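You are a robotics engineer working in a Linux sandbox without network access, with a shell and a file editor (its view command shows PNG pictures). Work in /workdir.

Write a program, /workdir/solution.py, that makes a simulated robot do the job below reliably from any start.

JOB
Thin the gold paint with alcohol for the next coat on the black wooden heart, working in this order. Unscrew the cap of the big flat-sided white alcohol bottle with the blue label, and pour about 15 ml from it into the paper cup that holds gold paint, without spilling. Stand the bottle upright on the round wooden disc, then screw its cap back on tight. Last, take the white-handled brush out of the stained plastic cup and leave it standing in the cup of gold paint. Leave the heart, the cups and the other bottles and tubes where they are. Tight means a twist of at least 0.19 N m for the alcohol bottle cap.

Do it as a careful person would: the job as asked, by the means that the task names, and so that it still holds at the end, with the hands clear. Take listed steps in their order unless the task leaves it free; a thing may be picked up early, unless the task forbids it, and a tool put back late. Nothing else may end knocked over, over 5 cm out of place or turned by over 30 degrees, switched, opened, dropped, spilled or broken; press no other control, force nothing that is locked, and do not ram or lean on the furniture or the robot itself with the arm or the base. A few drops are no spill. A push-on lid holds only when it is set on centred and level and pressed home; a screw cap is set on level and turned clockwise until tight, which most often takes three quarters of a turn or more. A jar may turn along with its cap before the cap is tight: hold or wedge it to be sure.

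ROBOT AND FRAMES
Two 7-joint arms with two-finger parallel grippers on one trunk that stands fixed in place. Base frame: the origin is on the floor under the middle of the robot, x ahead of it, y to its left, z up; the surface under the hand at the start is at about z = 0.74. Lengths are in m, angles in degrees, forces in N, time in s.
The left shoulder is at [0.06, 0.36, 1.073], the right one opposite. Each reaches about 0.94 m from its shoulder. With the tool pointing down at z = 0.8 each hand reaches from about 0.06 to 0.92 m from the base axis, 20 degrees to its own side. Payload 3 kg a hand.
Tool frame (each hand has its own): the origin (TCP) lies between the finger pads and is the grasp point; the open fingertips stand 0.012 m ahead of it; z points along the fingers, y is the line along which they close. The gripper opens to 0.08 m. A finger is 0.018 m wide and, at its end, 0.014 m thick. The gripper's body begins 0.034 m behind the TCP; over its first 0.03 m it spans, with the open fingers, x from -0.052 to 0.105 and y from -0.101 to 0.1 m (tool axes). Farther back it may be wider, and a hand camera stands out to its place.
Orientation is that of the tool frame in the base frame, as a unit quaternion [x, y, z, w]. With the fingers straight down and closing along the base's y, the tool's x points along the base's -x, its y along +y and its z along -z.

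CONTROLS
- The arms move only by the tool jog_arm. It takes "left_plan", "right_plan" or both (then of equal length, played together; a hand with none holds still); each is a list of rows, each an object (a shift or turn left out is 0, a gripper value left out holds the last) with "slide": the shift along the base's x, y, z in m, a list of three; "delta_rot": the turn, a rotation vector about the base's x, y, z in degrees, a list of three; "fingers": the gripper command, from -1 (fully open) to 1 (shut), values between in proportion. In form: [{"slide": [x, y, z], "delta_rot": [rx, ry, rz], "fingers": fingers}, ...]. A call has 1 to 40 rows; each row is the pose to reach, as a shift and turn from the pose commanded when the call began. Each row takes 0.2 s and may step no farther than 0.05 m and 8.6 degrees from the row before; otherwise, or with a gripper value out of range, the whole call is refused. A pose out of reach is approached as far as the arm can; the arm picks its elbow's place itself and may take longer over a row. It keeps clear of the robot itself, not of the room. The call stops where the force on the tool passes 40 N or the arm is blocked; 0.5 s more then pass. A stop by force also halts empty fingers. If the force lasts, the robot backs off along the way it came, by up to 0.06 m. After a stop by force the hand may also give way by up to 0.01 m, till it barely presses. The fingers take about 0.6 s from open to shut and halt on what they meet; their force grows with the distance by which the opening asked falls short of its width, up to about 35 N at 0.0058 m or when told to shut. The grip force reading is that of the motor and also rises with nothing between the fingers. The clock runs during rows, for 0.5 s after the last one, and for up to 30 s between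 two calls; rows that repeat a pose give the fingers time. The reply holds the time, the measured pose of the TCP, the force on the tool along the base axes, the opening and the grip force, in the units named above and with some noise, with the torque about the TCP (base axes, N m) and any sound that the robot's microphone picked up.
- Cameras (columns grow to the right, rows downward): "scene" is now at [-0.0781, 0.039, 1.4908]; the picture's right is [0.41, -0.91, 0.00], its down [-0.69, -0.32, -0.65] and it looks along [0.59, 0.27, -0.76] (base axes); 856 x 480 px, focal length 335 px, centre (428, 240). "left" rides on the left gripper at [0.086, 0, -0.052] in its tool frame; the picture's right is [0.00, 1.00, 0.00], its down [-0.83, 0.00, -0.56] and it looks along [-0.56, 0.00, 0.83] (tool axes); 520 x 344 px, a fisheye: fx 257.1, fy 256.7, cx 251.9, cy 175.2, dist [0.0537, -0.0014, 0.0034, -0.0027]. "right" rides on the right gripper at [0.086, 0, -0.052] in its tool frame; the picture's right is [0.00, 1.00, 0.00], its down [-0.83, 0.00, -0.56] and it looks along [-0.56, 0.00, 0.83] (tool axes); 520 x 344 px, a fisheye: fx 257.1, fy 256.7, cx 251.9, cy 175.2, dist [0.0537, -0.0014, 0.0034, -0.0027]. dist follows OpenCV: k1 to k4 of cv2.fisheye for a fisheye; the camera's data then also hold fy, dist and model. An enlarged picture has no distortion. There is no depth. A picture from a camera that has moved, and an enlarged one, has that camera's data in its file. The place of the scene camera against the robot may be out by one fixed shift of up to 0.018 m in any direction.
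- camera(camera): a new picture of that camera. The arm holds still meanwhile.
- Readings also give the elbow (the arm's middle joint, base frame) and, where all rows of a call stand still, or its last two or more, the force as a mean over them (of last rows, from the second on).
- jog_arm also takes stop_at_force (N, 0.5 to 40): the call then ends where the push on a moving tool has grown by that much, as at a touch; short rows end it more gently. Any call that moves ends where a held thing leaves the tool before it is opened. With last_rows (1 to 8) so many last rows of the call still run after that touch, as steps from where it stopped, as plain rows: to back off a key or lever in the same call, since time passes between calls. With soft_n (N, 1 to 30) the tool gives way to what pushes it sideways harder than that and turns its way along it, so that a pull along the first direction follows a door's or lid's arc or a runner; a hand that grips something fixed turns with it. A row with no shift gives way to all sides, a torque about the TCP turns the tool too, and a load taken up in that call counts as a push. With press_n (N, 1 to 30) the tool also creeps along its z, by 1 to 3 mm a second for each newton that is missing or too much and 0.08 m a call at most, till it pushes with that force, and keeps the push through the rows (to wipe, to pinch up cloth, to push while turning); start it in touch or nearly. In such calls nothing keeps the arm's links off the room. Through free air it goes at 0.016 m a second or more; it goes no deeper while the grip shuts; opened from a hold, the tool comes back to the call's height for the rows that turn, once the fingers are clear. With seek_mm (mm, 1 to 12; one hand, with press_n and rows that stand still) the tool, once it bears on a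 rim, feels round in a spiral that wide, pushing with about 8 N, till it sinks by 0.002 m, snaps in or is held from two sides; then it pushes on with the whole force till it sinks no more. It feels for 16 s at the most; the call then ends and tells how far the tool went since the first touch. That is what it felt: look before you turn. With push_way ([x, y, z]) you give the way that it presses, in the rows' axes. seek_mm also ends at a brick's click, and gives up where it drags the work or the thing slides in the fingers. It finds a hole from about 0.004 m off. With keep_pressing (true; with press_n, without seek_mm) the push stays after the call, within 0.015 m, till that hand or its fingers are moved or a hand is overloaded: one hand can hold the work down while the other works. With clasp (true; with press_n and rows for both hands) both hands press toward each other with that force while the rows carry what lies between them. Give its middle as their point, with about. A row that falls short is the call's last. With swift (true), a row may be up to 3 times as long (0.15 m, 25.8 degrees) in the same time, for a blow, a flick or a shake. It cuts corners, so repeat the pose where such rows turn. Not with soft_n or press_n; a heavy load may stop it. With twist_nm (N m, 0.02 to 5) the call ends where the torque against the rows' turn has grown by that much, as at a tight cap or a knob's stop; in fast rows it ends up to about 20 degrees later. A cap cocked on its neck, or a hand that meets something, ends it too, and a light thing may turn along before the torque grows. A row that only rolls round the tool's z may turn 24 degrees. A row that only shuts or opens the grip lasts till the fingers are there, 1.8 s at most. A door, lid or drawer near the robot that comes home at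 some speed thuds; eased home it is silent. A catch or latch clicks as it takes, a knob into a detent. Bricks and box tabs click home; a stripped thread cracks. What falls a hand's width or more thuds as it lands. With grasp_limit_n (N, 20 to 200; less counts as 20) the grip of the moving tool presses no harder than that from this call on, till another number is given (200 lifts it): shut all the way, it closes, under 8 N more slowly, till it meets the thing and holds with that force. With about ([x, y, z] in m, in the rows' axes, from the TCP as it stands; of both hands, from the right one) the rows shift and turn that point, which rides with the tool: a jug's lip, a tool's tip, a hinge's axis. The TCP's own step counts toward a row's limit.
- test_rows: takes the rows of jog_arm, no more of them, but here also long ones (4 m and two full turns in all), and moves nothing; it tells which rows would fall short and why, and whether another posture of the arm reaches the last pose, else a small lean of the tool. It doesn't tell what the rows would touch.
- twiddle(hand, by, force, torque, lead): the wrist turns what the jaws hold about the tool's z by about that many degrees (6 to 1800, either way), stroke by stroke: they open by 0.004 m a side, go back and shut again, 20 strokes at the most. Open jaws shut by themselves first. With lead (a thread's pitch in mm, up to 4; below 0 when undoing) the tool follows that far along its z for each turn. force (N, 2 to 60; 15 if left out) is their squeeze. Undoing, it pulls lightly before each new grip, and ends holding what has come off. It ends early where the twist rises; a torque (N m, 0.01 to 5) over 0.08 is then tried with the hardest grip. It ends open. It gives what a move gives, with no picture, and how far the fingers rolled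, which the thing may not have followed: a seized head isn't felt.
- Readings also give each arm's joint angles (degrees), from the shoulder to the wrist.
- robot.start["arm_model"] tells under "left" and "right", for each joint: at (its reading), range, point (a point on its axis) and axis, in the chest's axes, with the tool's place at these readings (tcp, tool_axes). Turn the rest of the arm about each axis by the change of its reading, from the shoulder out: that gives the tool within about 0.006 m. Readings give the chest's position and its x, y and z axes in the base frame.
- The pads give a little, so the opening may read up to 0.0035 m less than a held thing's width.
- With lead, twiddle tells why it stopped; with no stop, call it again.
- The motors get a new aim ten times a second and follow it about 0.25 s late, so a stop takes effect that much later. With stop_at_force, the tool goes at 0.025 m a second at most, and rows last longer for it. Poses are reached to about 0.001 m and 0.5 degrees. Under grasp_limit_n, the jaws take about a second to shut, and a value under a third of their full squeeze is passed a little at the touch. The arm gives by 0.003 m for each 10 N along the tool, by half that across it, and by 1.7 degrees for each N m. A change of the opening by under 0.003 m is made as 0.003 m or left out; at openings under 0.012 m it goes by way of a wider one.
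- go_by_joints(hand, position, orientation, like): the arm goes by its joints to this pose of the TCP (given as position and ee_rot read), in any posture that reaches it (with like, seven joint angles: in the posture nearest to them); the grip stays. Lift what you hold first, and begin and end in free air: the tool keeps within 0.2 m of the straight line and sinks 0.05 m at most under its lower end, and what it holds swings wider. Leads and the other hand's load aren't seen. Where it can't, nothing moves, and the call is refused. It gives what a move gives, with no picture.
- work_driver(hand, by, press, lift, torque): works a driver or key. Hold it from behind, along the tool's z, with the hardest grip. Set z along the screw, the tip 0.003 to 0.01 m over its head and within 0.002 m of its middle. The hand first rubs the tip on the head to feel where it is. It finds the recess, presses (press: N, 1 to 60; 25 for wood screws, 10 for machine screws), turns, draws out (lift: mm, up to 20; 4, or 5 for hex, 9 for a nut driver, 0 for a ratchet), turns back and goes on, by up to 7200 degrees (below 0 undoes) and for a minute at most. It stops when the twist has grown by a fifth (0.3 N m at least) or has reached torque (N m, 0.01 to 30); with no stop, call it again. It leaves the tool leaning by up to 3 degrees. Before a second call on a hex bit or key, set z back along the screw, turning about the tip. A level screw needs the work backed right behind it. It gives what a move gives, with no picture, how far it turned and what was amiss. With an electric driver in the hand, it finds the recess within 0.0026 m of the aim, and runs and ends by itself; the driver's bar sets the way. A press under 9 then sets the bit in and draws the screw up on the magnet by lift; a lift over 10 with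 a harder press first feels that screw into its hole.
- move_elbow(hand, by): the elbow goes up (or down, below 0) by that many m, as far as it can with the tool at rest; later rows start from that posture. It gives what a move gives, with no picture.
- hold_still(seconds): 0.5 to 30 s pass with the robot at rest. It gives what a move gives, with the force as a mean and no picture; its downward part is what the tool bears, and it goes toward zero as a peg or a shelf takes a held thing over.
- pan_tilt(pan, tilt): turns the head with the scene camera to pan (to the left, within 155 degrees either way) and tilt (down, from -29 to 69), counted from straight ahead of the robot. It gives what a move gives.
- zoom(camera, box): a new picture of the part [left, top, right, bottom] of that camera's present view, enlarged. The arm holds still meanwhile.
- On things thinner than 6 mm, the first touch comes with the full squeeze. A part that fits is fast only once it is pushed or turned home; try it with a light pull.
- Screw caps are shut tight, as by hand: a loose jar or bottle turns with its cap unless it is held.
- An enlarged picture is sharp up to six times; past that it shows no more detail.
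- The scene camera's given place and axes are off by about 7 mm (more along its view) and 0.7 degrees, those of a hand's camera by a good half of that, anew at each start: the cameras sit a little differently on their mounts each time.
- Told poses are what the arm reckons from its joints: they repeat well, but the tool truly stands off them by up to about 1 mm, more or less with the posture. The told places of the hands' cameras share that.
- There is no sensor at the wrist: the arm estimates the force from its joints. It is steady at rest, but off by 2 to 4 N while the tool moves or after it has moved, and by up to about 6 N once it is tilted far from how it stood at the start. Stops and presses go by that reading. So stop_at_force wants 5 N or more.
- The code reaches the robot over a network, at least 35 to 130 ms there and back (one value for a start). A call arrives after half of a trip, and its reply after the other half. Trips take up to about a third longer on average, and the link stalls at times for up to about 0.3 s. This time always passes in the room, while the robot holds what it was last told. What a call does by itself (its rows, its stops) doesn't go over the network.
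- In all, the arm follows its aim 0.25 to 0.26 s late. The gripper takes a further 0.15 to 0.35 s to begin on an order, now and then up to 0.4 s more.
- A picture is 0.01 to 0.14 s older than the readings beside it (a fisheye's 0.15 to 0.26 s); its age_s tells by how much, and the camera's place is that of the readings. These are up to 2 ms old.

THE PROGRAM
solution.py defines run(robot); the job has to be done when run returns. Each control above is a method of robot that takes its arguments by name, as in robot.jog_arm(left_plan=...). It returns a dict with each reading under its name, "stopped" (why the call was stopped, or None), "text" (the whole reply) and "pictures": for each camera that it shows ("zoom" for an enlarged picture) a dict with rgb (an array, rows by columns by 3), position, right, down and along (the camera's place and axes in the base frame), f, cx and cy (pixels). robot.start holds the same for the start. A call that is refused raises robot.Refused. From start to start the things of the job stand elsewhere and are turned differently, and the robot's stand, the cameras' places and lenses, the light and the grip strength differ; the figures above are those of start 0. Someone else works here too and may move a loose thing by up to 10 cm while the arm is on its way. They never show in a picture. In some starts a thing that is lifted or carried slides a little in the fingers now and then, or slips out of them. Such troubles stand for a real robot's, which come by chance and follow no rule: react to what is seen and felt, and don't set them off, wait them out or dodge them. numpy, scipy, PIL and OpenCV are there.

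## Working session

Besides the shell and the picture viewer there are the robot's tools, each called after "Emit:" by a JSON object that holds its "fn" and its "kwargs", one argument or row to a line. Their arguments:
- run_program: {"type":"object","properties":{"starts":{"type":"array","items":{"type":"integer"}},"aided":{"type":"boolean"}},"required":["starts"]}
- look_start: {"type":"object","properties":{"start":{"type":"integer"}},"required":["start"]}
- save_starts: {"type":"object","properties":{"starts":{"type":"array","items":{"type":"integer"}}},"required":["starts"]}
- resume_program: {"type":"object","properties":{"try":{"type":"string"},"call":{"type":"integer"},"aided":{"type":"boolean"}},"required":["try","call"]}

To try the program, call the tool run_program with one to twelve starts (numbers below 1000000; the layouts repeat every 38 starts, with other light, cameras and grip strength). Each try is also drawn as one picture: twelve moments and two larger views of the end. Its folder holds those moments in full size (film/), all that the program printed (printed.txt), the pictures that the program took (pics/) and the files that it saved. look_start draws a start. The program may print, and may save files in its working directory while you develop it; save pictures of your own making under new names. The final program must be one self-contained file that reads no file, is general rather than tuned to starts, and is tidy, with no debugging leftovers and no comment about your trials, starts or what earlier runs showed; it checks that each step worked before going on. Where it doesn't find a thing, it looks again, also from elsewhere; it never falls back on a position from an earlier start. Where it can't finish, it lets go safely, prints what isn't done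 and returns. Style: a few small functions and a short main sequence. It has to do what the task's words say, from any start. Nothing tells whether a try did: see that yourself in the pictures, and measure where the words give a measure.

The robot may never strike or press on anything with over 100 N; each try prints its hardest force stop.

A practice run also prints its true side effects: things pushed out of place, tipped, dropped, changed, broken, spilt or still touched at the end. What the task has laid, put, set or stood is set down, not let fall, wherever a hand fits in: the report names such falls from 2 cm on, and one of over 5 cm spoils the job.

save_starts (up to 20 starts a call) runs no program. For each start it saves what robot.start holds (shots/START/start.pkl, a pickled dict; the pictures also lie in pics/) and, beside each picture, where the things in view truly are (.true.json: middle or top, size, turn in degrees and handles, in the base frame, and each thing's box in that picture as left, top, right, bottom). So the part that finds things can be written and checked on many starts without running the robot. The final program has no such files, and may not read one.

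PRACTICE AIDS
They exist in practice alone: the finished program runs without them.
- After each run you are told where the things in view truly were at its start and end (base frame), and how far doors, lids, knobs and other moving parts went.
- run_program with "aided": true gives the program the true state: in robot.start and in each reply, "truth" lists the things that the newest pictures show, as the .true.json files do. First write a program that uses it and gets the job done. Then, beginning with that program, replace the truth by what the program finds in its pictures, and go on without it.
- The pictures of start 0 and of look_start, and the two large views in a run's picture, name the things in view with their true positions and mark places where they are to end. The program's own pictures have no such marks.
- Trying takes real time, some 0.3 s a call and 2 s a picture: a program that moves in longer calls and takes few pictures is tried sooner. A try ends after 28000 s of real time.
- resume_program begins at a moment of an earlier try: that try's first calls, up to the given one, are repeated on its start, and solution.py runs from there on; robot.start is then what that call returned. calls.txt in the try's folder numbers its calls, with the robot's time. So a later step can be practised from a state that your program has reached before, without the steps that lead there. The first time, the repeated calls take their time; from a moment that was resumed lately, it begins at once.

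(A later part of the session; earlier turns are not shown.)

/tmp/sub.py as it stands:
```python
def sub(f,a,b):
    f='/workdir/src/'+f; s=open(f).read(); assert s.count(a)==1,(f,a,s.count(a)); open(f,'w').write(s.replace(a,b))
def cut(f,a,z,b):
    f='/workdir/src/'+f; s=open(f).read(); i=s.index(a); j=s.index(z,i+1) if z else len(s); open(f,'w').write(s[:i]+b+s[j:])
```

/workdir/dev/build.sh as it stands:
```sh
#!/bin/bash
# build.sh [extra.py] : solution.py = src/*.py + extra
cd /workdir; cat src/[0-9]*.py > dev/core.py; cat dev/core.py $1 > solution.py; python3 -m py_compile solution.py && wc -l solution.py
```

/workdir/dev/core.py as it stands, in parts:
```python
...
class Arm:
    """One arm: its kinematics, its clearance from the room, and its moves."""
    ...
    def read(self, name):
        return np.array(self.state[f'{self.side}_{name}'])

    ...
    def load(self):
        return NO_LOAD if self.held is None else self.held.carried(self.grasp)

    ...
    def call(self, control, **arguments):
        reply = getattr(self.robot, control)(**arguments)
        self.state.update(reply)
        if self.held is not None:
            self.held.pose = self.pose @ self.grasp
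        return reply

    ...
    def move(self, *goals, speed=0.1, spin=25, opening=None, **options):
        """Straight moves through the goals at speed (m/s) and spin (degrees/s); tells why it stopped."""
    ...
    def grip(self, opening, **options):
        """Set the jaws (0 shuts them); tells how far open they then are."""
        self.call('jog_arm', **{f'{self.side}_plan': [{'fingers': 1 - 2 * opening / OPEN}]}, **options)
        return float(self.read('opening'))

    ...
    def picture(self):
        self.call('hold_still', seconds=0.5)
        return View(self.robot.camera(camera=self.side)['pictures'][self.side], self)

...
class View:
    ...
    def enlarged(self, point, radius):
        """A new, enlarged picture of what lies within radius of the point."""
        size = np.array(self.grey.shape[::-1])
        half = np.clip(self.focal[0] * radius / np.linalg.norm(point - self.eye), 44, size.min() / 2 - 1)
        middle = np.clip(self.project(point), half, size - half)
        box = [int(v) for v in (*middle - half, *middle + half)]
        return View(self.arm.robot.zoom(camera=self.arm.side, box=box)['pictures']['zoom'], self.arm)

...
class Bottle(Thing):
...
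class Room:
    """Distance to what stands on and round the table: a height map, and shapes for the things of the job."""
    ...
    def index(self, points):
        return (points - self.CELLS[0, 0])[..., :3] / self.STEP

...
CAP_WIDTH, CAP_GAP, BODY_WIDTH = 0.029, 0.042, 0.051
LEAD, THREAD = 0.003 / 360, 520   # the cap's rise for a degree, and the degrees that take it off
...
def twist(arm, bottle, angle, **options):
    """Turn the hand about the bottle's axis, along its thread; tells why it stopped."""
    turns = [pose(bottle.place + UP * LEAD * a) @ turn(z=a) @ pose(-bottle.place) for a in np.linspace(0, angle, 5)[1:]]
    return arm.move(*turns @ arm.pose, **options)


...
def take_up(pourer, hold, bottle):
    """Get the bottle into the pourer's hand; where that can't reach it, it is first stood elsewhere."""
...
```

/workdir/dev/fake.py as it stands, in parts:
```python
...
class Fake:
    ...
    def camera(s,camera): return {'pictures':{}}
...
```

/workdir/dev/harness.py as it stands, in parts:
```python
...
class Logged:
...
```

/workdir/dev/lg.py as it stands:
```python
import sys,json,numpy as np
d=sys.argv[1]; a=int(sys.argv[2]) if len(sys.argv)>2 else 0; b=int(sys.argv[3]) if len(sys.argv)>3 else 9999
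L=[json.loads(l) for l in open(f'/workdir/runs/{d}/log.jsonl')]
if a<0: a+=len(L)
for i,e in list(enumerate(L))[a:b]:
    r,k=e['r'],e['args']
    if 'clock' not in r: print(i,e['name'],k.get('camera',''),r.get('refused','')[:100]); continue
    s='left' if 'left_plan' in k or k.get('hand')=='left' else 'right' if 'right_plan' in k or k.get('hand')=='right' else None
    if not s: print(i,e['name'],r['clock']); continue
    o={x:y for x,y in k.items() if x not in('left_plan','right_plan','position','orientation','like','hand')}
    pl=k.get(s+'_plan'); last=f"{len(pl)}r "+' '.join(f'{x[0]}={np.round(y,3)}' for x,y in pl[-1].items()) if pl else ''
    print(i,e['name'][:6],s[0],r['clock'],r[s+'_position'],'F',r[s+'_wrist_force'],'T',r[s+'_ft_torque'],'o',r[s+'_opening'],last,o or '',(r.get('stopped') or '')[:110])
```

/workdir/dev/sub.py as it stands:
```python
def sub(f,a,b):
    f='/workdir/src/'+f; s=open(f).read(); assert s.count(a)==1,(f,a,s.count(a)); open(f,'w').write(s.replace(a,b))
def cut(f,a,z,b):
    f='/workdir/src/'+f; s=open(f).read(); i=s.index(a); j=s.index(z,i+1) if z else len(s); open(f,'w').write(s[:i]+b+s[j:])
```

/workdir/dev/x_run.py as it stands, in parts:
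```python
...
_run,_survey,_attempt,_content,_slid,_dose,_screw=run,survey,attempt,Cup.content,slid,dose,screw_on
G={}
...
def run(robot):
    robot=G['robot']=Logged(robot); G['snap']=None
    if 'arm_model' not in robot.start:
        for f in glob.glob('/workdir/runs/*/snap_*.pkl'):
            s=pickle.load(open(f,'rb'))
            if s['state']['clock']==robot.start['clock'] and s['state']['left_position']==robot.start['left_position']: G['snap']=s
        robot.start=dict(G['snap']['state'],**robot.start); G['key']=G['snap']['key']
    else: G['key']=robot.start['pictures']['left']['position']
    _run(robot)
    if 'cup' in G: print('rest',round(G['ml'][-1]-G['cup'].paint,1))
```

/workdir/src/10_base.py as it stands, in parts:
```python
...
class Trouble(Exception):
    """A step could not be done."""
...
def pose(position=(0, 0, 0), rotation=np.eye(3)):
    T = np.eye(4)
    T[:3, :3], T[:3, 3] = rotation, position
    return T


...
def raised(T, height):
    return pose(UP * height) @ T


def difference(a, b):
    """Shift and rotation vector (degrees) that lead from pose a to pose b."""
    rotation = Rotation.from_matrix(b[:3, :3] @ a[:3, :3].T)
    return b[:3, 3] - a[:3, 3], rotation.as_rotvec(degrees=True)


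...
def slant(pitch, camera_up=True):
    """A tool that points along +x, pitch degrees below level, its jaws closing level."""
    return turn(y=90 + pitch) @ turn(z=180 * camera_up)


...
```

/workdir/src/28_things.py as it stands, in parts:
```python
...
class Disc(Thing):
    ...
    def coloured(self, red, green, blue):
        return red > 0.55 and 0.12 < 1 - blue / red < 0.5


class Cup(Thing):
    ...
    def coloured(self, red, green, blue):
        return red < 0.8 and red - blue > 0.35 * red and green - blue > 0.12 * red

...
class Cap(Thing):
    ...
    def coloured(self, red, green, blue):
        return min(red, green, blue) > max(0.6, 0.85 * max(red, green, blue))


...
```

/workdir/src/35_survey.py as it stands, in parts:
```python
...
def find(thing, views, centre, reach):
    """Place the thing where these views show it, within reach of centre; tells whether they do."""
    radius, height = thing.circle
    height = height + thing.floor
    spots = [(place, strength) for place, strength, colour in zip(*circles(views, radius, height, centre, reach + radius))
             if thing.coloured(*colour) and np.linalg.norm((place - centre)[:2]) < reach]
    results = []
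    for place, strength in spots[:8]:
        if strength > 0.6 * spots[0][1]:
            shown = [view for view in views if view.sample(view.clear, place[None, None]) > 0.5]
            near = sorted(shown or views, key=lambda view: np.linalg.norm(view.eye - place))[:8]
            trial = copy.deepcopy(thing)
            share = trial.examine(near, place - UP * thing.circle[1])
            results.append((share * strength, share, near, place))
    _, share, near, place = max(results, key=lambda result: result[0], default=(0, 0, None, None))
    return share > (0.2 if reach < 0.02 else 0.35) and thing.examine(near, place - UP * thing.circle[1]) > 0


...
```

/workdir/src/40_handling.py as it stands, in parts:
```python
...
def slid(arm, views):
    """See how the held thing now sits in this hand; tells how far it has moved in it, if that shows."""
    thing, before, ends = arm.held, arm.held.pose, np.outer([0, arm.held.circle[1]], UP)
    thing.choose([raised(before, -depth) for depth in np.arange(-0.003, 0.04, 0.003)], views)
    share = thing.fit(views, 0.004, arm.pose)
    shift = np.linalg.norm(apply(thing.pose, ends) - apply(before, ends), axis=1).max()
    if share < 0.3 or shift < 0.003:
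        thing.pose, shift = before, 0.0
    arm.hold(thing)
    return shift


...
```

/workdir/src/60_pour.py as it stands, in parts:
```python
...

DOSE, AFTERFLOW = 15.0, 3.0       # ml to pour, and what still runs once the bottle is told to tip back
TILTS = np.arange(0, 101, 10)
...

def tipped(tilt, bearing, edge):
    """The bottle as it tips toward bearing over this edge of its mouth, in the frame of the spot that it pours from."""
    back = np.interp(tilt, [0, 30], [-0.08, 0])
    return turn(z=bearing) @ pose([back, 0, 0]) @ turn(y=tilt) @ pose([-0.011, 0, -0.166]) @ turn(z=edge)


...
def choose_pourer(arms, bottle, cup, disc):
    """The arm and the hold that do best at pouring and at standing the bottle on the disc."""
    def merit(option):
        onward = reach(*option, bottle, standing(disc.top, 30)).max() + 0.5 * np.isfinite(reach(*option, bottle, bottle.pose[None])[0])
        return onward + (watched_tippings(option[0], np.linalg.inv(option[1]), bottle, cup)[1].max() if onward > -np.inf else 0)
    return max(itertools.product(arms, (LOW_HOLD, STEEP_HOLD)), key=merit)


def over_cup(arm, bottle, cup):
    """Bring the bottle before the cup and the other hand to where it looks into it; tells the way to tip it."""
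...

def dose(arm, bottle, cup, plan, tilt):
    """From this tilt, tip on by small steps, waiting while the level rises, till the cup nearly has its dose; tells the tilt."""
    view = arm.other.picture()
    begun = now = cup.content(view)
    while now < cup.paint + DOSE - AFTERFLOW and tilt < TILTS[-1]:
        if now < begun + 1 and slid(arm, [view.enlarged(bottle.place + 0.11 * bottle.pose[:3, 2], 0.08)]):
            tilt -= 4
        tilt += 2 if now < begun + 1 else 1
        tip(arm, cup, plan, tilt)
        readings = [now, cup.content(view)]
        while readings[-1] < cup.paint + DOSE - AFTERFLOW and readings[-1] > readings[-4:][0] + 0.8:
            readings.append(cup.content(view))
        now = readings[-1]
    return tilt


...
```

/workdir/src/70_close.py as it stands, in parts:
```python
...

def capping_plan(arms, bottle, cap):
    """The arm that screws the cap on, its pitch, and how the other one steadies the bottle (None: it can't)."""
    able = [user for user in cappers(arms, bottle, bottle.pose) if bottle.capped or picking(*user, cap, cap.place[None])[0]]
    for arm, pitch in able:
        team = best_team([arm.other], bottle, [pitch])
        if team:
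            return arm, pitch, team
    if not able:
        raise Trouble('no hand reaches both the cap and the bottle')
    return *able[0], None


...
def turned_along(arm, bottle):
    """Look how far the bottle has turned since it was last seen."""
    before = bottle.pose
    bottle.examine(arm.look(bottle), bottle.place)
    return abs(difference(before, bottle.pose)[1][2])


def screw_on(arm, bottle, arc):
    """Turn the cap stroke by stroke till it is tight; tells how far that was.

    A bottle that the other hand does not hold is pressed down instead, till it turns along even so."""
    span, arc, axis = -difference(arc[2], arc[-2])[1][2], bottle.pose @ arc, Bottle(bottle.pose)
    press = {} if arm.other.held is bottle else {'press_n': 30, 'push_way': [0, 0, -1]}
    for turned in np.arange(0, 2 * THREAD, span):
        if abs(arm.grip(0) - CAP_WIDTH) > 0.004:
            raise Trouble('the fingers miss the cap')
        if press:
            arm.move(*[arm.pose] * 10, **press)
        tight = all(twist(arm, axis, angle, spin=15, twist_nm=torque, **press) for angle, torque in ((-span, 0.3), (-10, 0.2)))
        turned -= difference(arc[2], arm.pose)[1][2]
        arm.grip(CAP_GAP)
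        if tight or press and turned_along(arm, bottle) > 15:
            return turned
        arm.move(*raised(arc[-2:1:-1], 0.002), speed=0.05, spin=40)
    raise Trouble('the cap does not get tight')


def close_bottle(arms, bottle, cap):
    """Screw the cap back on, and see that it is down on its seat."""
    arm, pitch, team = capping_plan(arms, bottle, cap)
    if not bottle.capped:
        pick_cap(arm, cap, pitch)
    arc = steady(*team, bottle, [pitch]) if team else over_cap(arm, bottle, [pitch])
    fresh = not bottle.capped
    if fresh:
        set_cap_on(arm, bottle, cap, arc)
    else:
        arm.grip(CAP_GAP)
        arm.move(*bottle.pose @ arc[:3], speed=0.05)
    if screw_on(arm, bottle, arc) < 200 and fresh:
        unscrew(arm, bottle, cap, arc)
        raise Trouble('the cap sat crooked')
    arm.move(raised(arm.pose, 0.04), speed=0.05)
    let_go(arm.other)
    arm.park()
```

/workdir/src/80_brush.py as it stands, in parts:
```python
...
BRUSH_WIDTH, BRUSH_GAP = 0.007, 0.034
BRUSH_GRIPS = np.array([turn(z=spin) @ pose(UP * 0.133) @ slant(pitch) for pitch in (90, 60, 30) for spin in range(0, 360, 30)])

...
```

```bash
cd /workdir; grep -E " (501.1|500.3|459.[0-9]|460.[0-9]) s" runs/022_start55/calls.txt; ls runs/022_start55; cat > dev/x_7.py <<'E'


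import sys,pickle; sys.path.insert(0,'/workdir/dev'); from harness import Logged
np.set_printoptions(precision=4,suppress=True,linewidth=160)
def run(robot):
    robot=Logged(robot); s=pickle.load(open('/workdir/runs/022_start55/snap_4.pkl','rb')); state=dict(s['state'],**robot.start); room=Room()
    R,L=[Arm(robot,state,k,room) for k in('right','left')]; L.other,R.other=R,L
    def tr(tag,look=True):
        if look: robot.camera(camera='right'); t=robot.truth['alcohol bottle cap']; b=robot.truth['alcohol bottle']
        print(tag,R.pose[:3,3],'F',R.read('wrist_force'),'T',R.read('ft_torque')[2],*(['cap',t['centre'],t['yaw'],'b',b['yaw'],b['tilt'],robot.truth.get('round blank',{}).get('yaw')] if look else []))
    tr('start'); home=R.pose; axis=Bottle(pose(robot.truth['alcohol bottle']['centre'])); press={'press_n':30,'push_way':[0,0,-1]}
    for k in range(16):
        R.grip(0)
        R.move(*[R.pose]*8,**press)
        s=twist(R,axis,-40,spin=15,twist_nm=0.3,**press); tr(f'{k} {bool(s)}')
        R.move(*[R.pose]*8,press_n=4,push_way=[0,0,-1])
        if k<2: tr(' eased',0)
        R.grip(CAP_GAP); R.move(raised(home,-0.002*(k>3)),spin=40)
        if k<2: tr(' back',0)
        if abs(R.pose[2,3]-home[2,3])>0.004: print('off',R.pose[2,3]-home[2,3]); R.move(home)
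E
dev/build.sh dev/x_7.py
```

```text
313 459.7 s hold_still
341 500.3 s jog_arm
342 501.1 s jog_arm
calls.txt
film
film.png
log.jsonl
pics
printed.txt
snap_1.pkl
snap_2.pkl
snap_3.pkl
snap_4.pkl
solution.py
1637 solution.py
```

Emit:
{"fn": "resume_program", "kwargs": {
  "try": "022_start55",
  "call": 342,
  "aided": true
}}

```text
start 55: the program ran to its end; ended at 695 s after 113 calls; force stops 0; side effects: none; picture: runs/023_start55/film.png
truly, at the start (base frame, m): alcohol bottle middle [0.237, -0.344, 0.823], turned 101.0 degrees; gold paint cup middle [0.49, -0.324, 0.768], turned 2.0 degrees; round blank middle [0.91, -0.36, 0.743], turned 123.0 degrees; art brush middle [0.428, -0.483, 0.814], turned -1.0 degrees; texture paste tube middle [0.571, -0.539, 0.837], turned -11.0 degrees; alcohol bottle cap middle [0.237, -0.344, 0.902], turned 101.0 degrees; painted heart middle [0.503, -0.093, 0.795], turned 90.0 degrees; silver stir stick middle [0.518, -0.454, 0.791], turned -93.0 degrees; portion cup middle [0.436, -0.028, 0.766], turned -37.0 degrees; stained cup middle [0.428, -0.457, 0.771], turned 159.0 degrees; red paint tube middle [0.627, -0.51, 0.83], turned -7.0 degrees; alcohol sprayer trigger middle [0.285, 0.244, 0.92], turned to -0.0 degrees (shut 0.0, open 20.0); silver paint cup middle [0.536, -0.455, 0.768], turned 166.0 degrees; portion cup middle [0.445, -0.188, 0.766], turned -28.0 degrees; portion cup middle [0.556, -0.179, 0.766], turned -19.0 degrees; tube cap middle [0.57, -0.539, 0.754], turned -11.0 degrees
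truly, at the end (base frame, m): alcohol bottle middle [0.926, -0.358, 0.829], turned 15.0 degrees; gold paint cup middle [0.49, -0.324, 0.768], turned 2.0 degrees; round blank middle [0.922, -0.358, 0.743], turned 118.0 degrees; art brush middle [0.428, -0.483, 0.814], turned -1.0 degrees; alcohol bottle cap middle [0.926, -0.358, 0.908], turned -169.0 degrees; pearl paint flip lid middle [0.693, -0.252, 0.836], turned to -0.0 degrees (shut 0.0, open 150.0); pearl paint cap middle [0.693, -0.252, 0.824], turned 175.0 degrees; gold paint flip lid middle [0.718, -0.196, 0.836], turned to -0.0 degrees (shut 0.0, open 150.0); gold paint cap middle [0.718, -0.196, 0.824], turned 180.0 degrees; red stir stick middle [0.673, -0.395, 0.791], turned 160.0 degrees; pearl paint bottle middle [0.693, -0.252, 0.784], turned 175.0 degrees; gold paint bottle middle [0.718, -0.196, 0.784], turned 180.0 degrees; red paint cup middle [0.665, -0.411, 0.768], turned 174.0 degrees; red paint tube middle [0.627, -0.51, 0.83], turned -7.0 degrees; medium pump middle [0.31, 0.4, 0.935], slid to -0.0 (shut 0.0, open 0.013); tube cap middle [0.627, -0.51, 0.751], turned -7.0 degrees
truly, parts that move: alcohol sprayer trigger turns from 0 (shut) to 20 (open) degrees: -0 at the start, -0 to -0 on the way, -0 at the end; gold paint flip lid turns from 0 (shut) to 150 (open) degrees: -0 at the start, -0 to -0 on the way, -0 at the end; pearl paint flip lid turns from 0 (shut) to 150 (open) degrees: -0 at the start, -0 to -0 on the way, -0 at the end; medium pump slides from 0 (shut) to 13 (open) mm: -0 at the start, -0 to -0 on the way, -0 at the end; heat tool switch turns from 9 (shut) to -9 (open) degrees: 9 at the start, 9 to 9 on the way, 9 at the end; box lid turns from 0 (shut) to 170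 (open) degrees: -0 at the start, -0 to -0 on the way, -0 at the end; spinner platter turns from 0 (shut) to 360 (open) degrees: 0 at the start, 0 to 0 on the way, 0 at the end
start [ 0.91   -0.3611  0.9192] F [-0.5 -0.2  0.6] T 0.06 cap [0.911, -0.36, 0.912] -57.0 b 45.0 1 123.0
0 False [ 0.9121 -0.3612  0.9182] F [-1.7 -0.4 29.4] T 0.07 cap [0.913, -0.361, 0.911] -97.0 b 45.0 0 122.0
 eased [ 0.9099 -0.3611  0.9186] F [0.9 0.7 3.9] T 0.09
 back [ 0.9096 -0.3613  0.9195] F [-0.2  1.   0.3] T 0.15
1 False [ 0.9116 -0.3607  0.9186] F [-0.4 -2.  30.8] T 0.02 cap [0.912, -0.361, 0.911] -137.0 b 44.0 0 122.0
 eased [ 0.9095 -0.361   0.9192] F [1.3 0.5 3.9] T -0.07
 back [ 0.9099 -0.3617  0.9189] F [-0.4  1.4  0.8] T 0.1
2 False [ 0.9121 -0.3612  0.9183] F [-1.7 -0.4 29.8] T 0.22 cap [0.912, -0.361, 0.91] -177.0 b 44.0 0 122.0
3 False [ 0.9124 -0.3606  0.9179] F [-2.  -1.5 31.6] T 0.05 cap [0.912, -0.36, 0.91] 143.0 b 43.0 0 122.0
4 False [ 0.912  -0.3609  0.9178] F [-0.7  1.1 29.3] T 0.18 cap [0.913, -0.361, 0.91] 103.0 b 42.0 0 122.0
5 False [ 0.9118 -0.3604  0.916 ] F [-2.6  1.2 30.4] T 0.03 cap [0.913, -0.361, 0.909] 63.0 b 43.0 0 121.0
6 False [ 0.912  -0.3612  0.9172] F [-1.5 -0.3 30.3] T 0.12 cap [0.912, -0.361, 0.909] 23.0 b 42.0 0 121.0
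7 False [ 0.9116 -0.3611  0.9178] F [-0.5 -0.1 31.1] T 0.07 cap [0.912, -0.361, 0.909] -17.0 b 42.0 0 121.0
8 False [ 0.9121 -0.3606  0.9168] F [-1.3 -0.5 30.4] T 0.04 cap [0.913, -0.361, 0.908] -56.0 b 42.0 0 121.0
9 True [ 0.9133 -0.3616  0.9171] F [-1.8  1.5  5. ] T 0.11 cap [0.914, -0.362, 0.908] -91.0 b 42.0 0 120.0
10 False [ 0.9128 -0.3603  0.9168] F [ 0.5  1.7 29.7] T 0.14 cap [0.915, -0.361, 0.908] -131.0 b 41.0 0 120.0
11 True [ 0.9121 -0.3618  0.917 ] F [-2.3 -0.2  4. ] T 0.12 cap [0.915, -0.362, 0.908] -143.0 b 39.0 0 120.0
12 True [ 0.9134 -0.3612  0.9176] F [-1.1 -0.2  4.9] T 0.3 cap [0.917, -0.361, 0.908] -153.0 b 31.0 0 119.0
13 True [ 0.9132 -0.361   0.9172] F [-1.5  1.2  4.1] T 0.05 cap [0.921, -0.36, 0.908] -160.0 b 24.0 0 118.0
14 True [ 0.9134 -0.3605  0.9167] F [-1.  -0.5  4.2] T 0.1 cap [0.923, -0.359, 0.908] -164.0 b 20.0 1 118.0
15 True [ 0.9132 -0.3595  0.9173] F [-1.4  0.2  4.9] T 0.14 cap [0.927, -0.357, 0.908] -169.0 b 15.0 0 118.0
```

```bash
cd /workdir; cut -c1-230 runs/020_start51/printed.txt; python3 dev/lg.py 023_start55 0 999 | grep twist_nm | cut -c1-200 | tail -9
```

```text
span 80.00000000000001
0.6667416 [ 0.3602 -0.1538  0.746 ]
over cap [0.359, -0.154, 0.937] 31.0 0 b [0.36, -0.153, 0.829] -85.0 z 0.9429 F [-0.3 -0.7  0. ] T [-0.04  0.1  -0.06] 0.028
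True 0.0039000000000000146
down cap [0.359, -0.153, 0.912] 31.0 0 b [0.36, -0.153, 0.829] -85.0 z 0.9174 F [ 0.9  0.4 -0.9] T [-0.03  0.   -0.05] 0.028
0 turned -80.2 False cap [0.36, -0.153, 0.911] -49.0 0 b [0.36, -0.153, 0.829] -85.0 z 0.9166 F [-0.4  0.  -0.2] T [ 0.02  0.14 -0.02] 0.028
1 turned -80.0 False cap [0.36, -0.153, 0.91] -129.0 0 b [0.36, -0.153, 0.829] -85.0 z 0.9149 F [-1.7 -0.3 -0.6] T [ 0.08  0.   -0.05] 0.028
2 turned -80.1 False cap [0.36, -0.153, 0.91] 151.0 0 b [0.36, -0.153, 0.829] -85.0 z 0.9145 F [-2.  -0.3 -1.5] T [-0.08 -0.04 -0.06] 0.028
3 turned -80.1 False cap [0.36, -0.153, 0.909] 71.0 0 b [0.36, -0.154, 0.829] -85.0 z 0.9149 F [-3.3  0.5  0. ] T [ 0.09 -0.07  0.08] 0.0283
4 turned -80.0 False cap [0.36, -0.153, 0.908] -9.0 0 b [0.36, -0.153, 0.829] -85.0 z 0.9147 F [-2.7  0.1 -2. ] T [-0.02 -0.3  -0.14] 0.028
5 turned -48.1 True cap [0.359, -0.153, 0.908] -57.0 0 b [0.359, -0.153, 0.829] -86.0 z 0.9153 F [ 0.2  0.3 -0.1] T [-0.02  0.01  0.  ] 0.028
more cap [0.359, -0.153, 0.908] -58.0 0 b [0.359, -0.153, 0.829] -87.0 z 0.9152 F [-0.4 -0.2 -1.2] T [-0.01  0.01  0.3 ] 0.028
more cap [0.359, -0.153, 0.908] -60.0 0 b [0.359, -0.153, 0.829] -87.0 z 0.9152 F [ 0.2  0.1 -1. ] T [0.05 0.1  0.37] 0.028
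more cap [0.359, -0.153, 0.908] -62.0 0 b [0.359, -0.153, 0.829] -87.0 z 0.9151 F [-0.7  0.9 -0.8] T [-0.01 -0.01  0.53] 0.028
more cap [0.359, -0.153, 0.908] -62.0 0 b [0.359, -0.153, 0.829] -87.0 z 0.9152 F [-2.1  0.  -1.3] T [-0.05 -0.06  0.72] 0.028
more cap [0.359, -0.153, 0.908] -62.0 0 b [0.359, -0.153, 0.829] -87.0 z 0.9153 F [-2.2 -1.5 -1.3] T [-0.07 -0.01  0.59] 0.028
more cap [0.359, -0.153, 0.908] -62.0 0 b [0.359, -0.153, 0.829] -87.0 z 0.9153 F [-1.4 -1.7 -1.4] T [0.04 0.03 0.33] 0.028
53 jog_ar r 600.0 [0.9116, -0.3611, 0.9178] F [-0.5, -0.1, 31.1] T [-0.48, 0.09, 0.07] o 0.0281 16r s=[-0.001 -0.    -0.   ] d=[ -0.   0. -40.] {'twist_nm': 0.3, 'press_n': 30, 'push_way': [0, 0, -1]}
60 jog_ar r 612.8 [0.9121, -0.3606, 0.9168] F [-1.3, -0.5, 30.4] T [-0.28, 0.01, 0.04] o 0.0281 16r s=[-0. -0. -0.] d=[  0.  -0. -40.] {'twist_nm': 0.3, 'press_n': 30, 'push_way': [0, 0, -1]} 
67 jog_ar r 627.0 [0.9133, -0.3616, 0.9171] F [-1.8, 1.5, 5.0] T [-0.22, -0.06, 0.11] o 0.0279 16r s=[-0. -0. -0.] d=[ -0.  -0. -40.] {'twist_nm': 0.3, 'press_n': 30, 'push_way': [0, 0, -1]} stopped i
74 jog_ar r 640.5 [0.9128, -0.3603, 0.9168] F [0.5, 1.7, 29.7] T [-0.17, -0.07, 0.14] o 0.0278 16r s=[-0.001 -0.001 -0.   ] d=[  0.  -0. -40.] {'twist_nm': 0.3, 'press_n': 30, 'push_way': [0, 0, -1]} 
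81 jog_ar r 651.8 [0.9121, -0.3618, 0.917] F [-2.3, -0.2, 4.0] T [-0.14, 0.06, 0.12] o 0.0281 16r s=[-0.001  0.    -0.   ] d=[  0.  -0. -40.] {'twist_nm': 0.3, 'press_n': 30, 'push_way': [0, 0, -1]} s
88 jog_ar r 662.1 [0.9134, -0.3612, 0.9176] F [-1.1, -0.2, 4.9] T [-0.04, -0.02, 0.3] o 0.0279 16r s=[-0.001 -0.    -0.   ] d=[  0.   0. -40.] {'twist_nm': 0.3, 'press_n': 30, 'push_way': [0, 0, -1]} 
95 jog_ar r 672.1 [0.9132, -0.361, 0.9172] F [-1.5, 1.2, 4.1] T [-0.18, -0.16, 0.05] o 0.0281 16r s=[-0.001 -0.    -0.   ] d=[  0.   0. -40.] {'twist_nm': 0.3, 'press_n': 30, 'push_way': [0, 0, -1]} s
102 jog_ar r 681.5 [0.9134, -0.3605, 0.9167] F [-1.0, -0.5, 4.2] T [-0.14, -0.08, 0.1] o 0.0279 16r s=[-0.001 -0.001 -0.   ] d=[  0.   0. -40.] {'twist_nm': 0.3, 'press_n': 30, 'push_way': [0, 0, -1]}
109 jog_ar r 690.6 [0.9132, -0.3595, 0.9173] F [-1.4, 0.2, 4.9] T [-0.25, -0.18, 0.14] o 0.0273 16r s=[-0.001 -0.    -0.   ] d=[  0.  -0. -40.] {'twist_nm': 0.3, 'press_n': 30, 'push_way': [0, 0, -1]}
```

```bash
cd /workdir; cat > /tmp/e.py <<'E'
from sub import *
sub('35_survey.py',"             if thing.coloured(*colour) and np","             if (close or thing.coloured(*colour)) and np")
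sub('35_survey.py',"    height = height + thing.floor\n","    height, close = height + thing.floor, reach < 0.02\n")
sub('35_survey.py',"(0.2 if reach < 0.02 else 0.35)","(0.2 if close else 0.35)")
sub('28_things.py',"max(0.6, 0.85 * max(red, green, blue))","max(0.5, 0.85 * max(red, green, blue))")
sub('80_brush.py',"slant(pitch) for pitch in (90, 60, 30)","slant(pitch, False) for pitch in (90, 65, 40)")
cut('70_close.py','def screw_on','def close_bottle','''def press(arm, force):
    """Bear down on what the hand grips with this force; tells the options that keep that up in a move."""
    options = {'press_n': force, 'push_way': [0, 0, -1]}
    arm.move(*[arm.pose] * 8, **options)
    return options


def screw_on(arm, bottle, arc):
    """Turn the cap stroke by stroke till two strokes running stall; tells how far that was.

    A bottle that the other hand does not hold is pressed down instead, and may at last turn along."""
    span, arc, axis = -difference(arc[2], arc[-2])[1][2], bottle.pose @ arc, Bottle(bottle.pose)
    alone, strokes = arm.other.held is not bottle, [span]
    while sum(strokes) < 2 * THREAD:
        if abs(arm.grip(0) - CAP_WIDTH) > 0.004:
            raise Trouble('the fingers miss the cap')
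        twist(arm, axis, -span, spin=15, twist_nm=TIGHT, **(press(arm, 30) if alone else {}))
        strokes.append(-difference(arc[2], arm.pose)[1][2])
        if alone:
            press(arm, 4)
        arm.grip(CAP_GAP)
        if max(strokes[-2:]) < 15 or alone and turned_along(arm, bottle) > 15:
            return sum(strokes[1:])
        arm.move(*raised(arc[np.arange(2, 7)[np.linspace(0, span, 5) < strokes[-1] + 1][::-1]], 0.002), speed=0.05, spin=40)
    raise Trouble('the cap does not get tight')


''')
sub('70_close.py',"        arm.move(*raised(arc[np.arange(2, 7)[np.linspace(0, span, 5) < strokes[-1] + 1][::-1]], 0.002), speed=0.05, spin=40)","        arm.move(*raised(arc[2 + int(4 * strokes[-1] / span):1:-1], 0.002), speed=0.05, spin=40)")
sub('70_close.py',"def capping_plan","TIGHT = 0.3       # N m\n\n\ndef capping_plan")
cut('60_pour.py','DOSE, AFTERFLOW','def tipped','''DOSE, PORTION = 15.0, 5.0         # ml to pour, in all and at a time
TILTS = np.arange(0, 101, 10)
FIRST_TILT, PAUSE = 55, 8         # the tilt from which it may run, and how far the bottle tips back between portions


''')
cut('60_pour.py','def dose(',None,'''def excess(millilitres):
    """The degrees past the point of overflow that let this much out in one portion."""
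    return (max(millilitres, 0) / 1.1) ** (2 / 3)


def settled(arm, cup, view, last):
    """The cup's content, once two readings of it agree."""
    for _ in range(5):
        now = cup.content(view)
        if abs(now - last) < 0.5:
            break
        last = now
        arm.call('hold_still', seconds=1)
    return now


def dose(arm, bottle, cup, plan):
    """Tip the bottle briefly, ever a little farther, and measure the cup at rest after each time."""
    view = arm.other.picture()
    tilt, gain, content = FIRST_TILT, 0, settled(arm, cup, view, 0)
    cup.paint = cup.paint or content
    tip(arm, cup, plan, *TILTS[TILTS < tilt - PAUSE], tilt - PAUSE)
    while content < cup.paint + DOSE - 1.5:
        if slid(arm, [view.enlarged(bottle.pose[:3] @ [0, 0, 0.11, 1], 0.08)]):
            tilt, gain = tilt - 4, 0
        tilt += gain / 10 + excess(min(cup.paint + DOSE - content, PORTION)) - excess(gain)
        if tilt > TILTS[-1]:
            raise Trouble('too little runs out of the bottle')
        tip(arm, cup, plan, *[tilt] * 4, tilt - PAUSE, spin=12)
        gain = settled(arm, cup, view, content) - content
        content += gain


def pour(arms, bottle, cup, disc):
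    """Pour the dose into the cup, and bring the bottle upright again."""
    arm = take_up(*choose_pourer(arms, bottle, cup, disc), bottle)
    plan = over_cup(arm, bottle, cup)
    try:
        dose(arm, bottle, cup, plan)
    finally:
        tip(arm, cup, plan, *TILTS[np.cos(np.radians(TILTS)) > bottle.pose[2, 2] - 0.01][::-1])
''')
sub('40_handling.py',"shift < 0.003:","shift < 0.004:")
E
/tmp/py /tmp/e.py; python3 - <<'E'
f='/workdir/dev/x_run.py'; s=open(f).read()
i=s.index('def dose('); j=s.index('def screw_on')
s=s[:i]+'''_tip,_settled=tip,settled
def tip(arm,cup,plan,*t,**k):
    G['tilt']=t[0]; G['h']=np.interp(t[0],TILTS,plan[2:]); return _tip(arm,cup,plan,*t,**k)
def settled(arm,cup,view,last):
    G['ml']=[]; r=_settled(arm,cup,view,last)
    if cup.paint and len(G['ml'])>1: print(f"{G['tilt']:.1f}:",*[f'{m-cup.paint:.1f}' for m in G['ml']],end='; ')
    return r
def dose(arm,bottle,cup,plan):
    print('dose',arm.side,plan[:2],end=' '); _dose(arm,bottle,cup,plan); print('paint',round(cup.paint,1),'h',round(G['h'],3),end=' ')
'''+s[j:]
s=s.replace("    if 'cup' in G: print('rest',round(G['ml'][-1]-G['cup'].paint,1))\n","")
open(f,'w').write(s)
E
dev/build.sh dev/x_run.py
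```

```text
1703 solution.py
```

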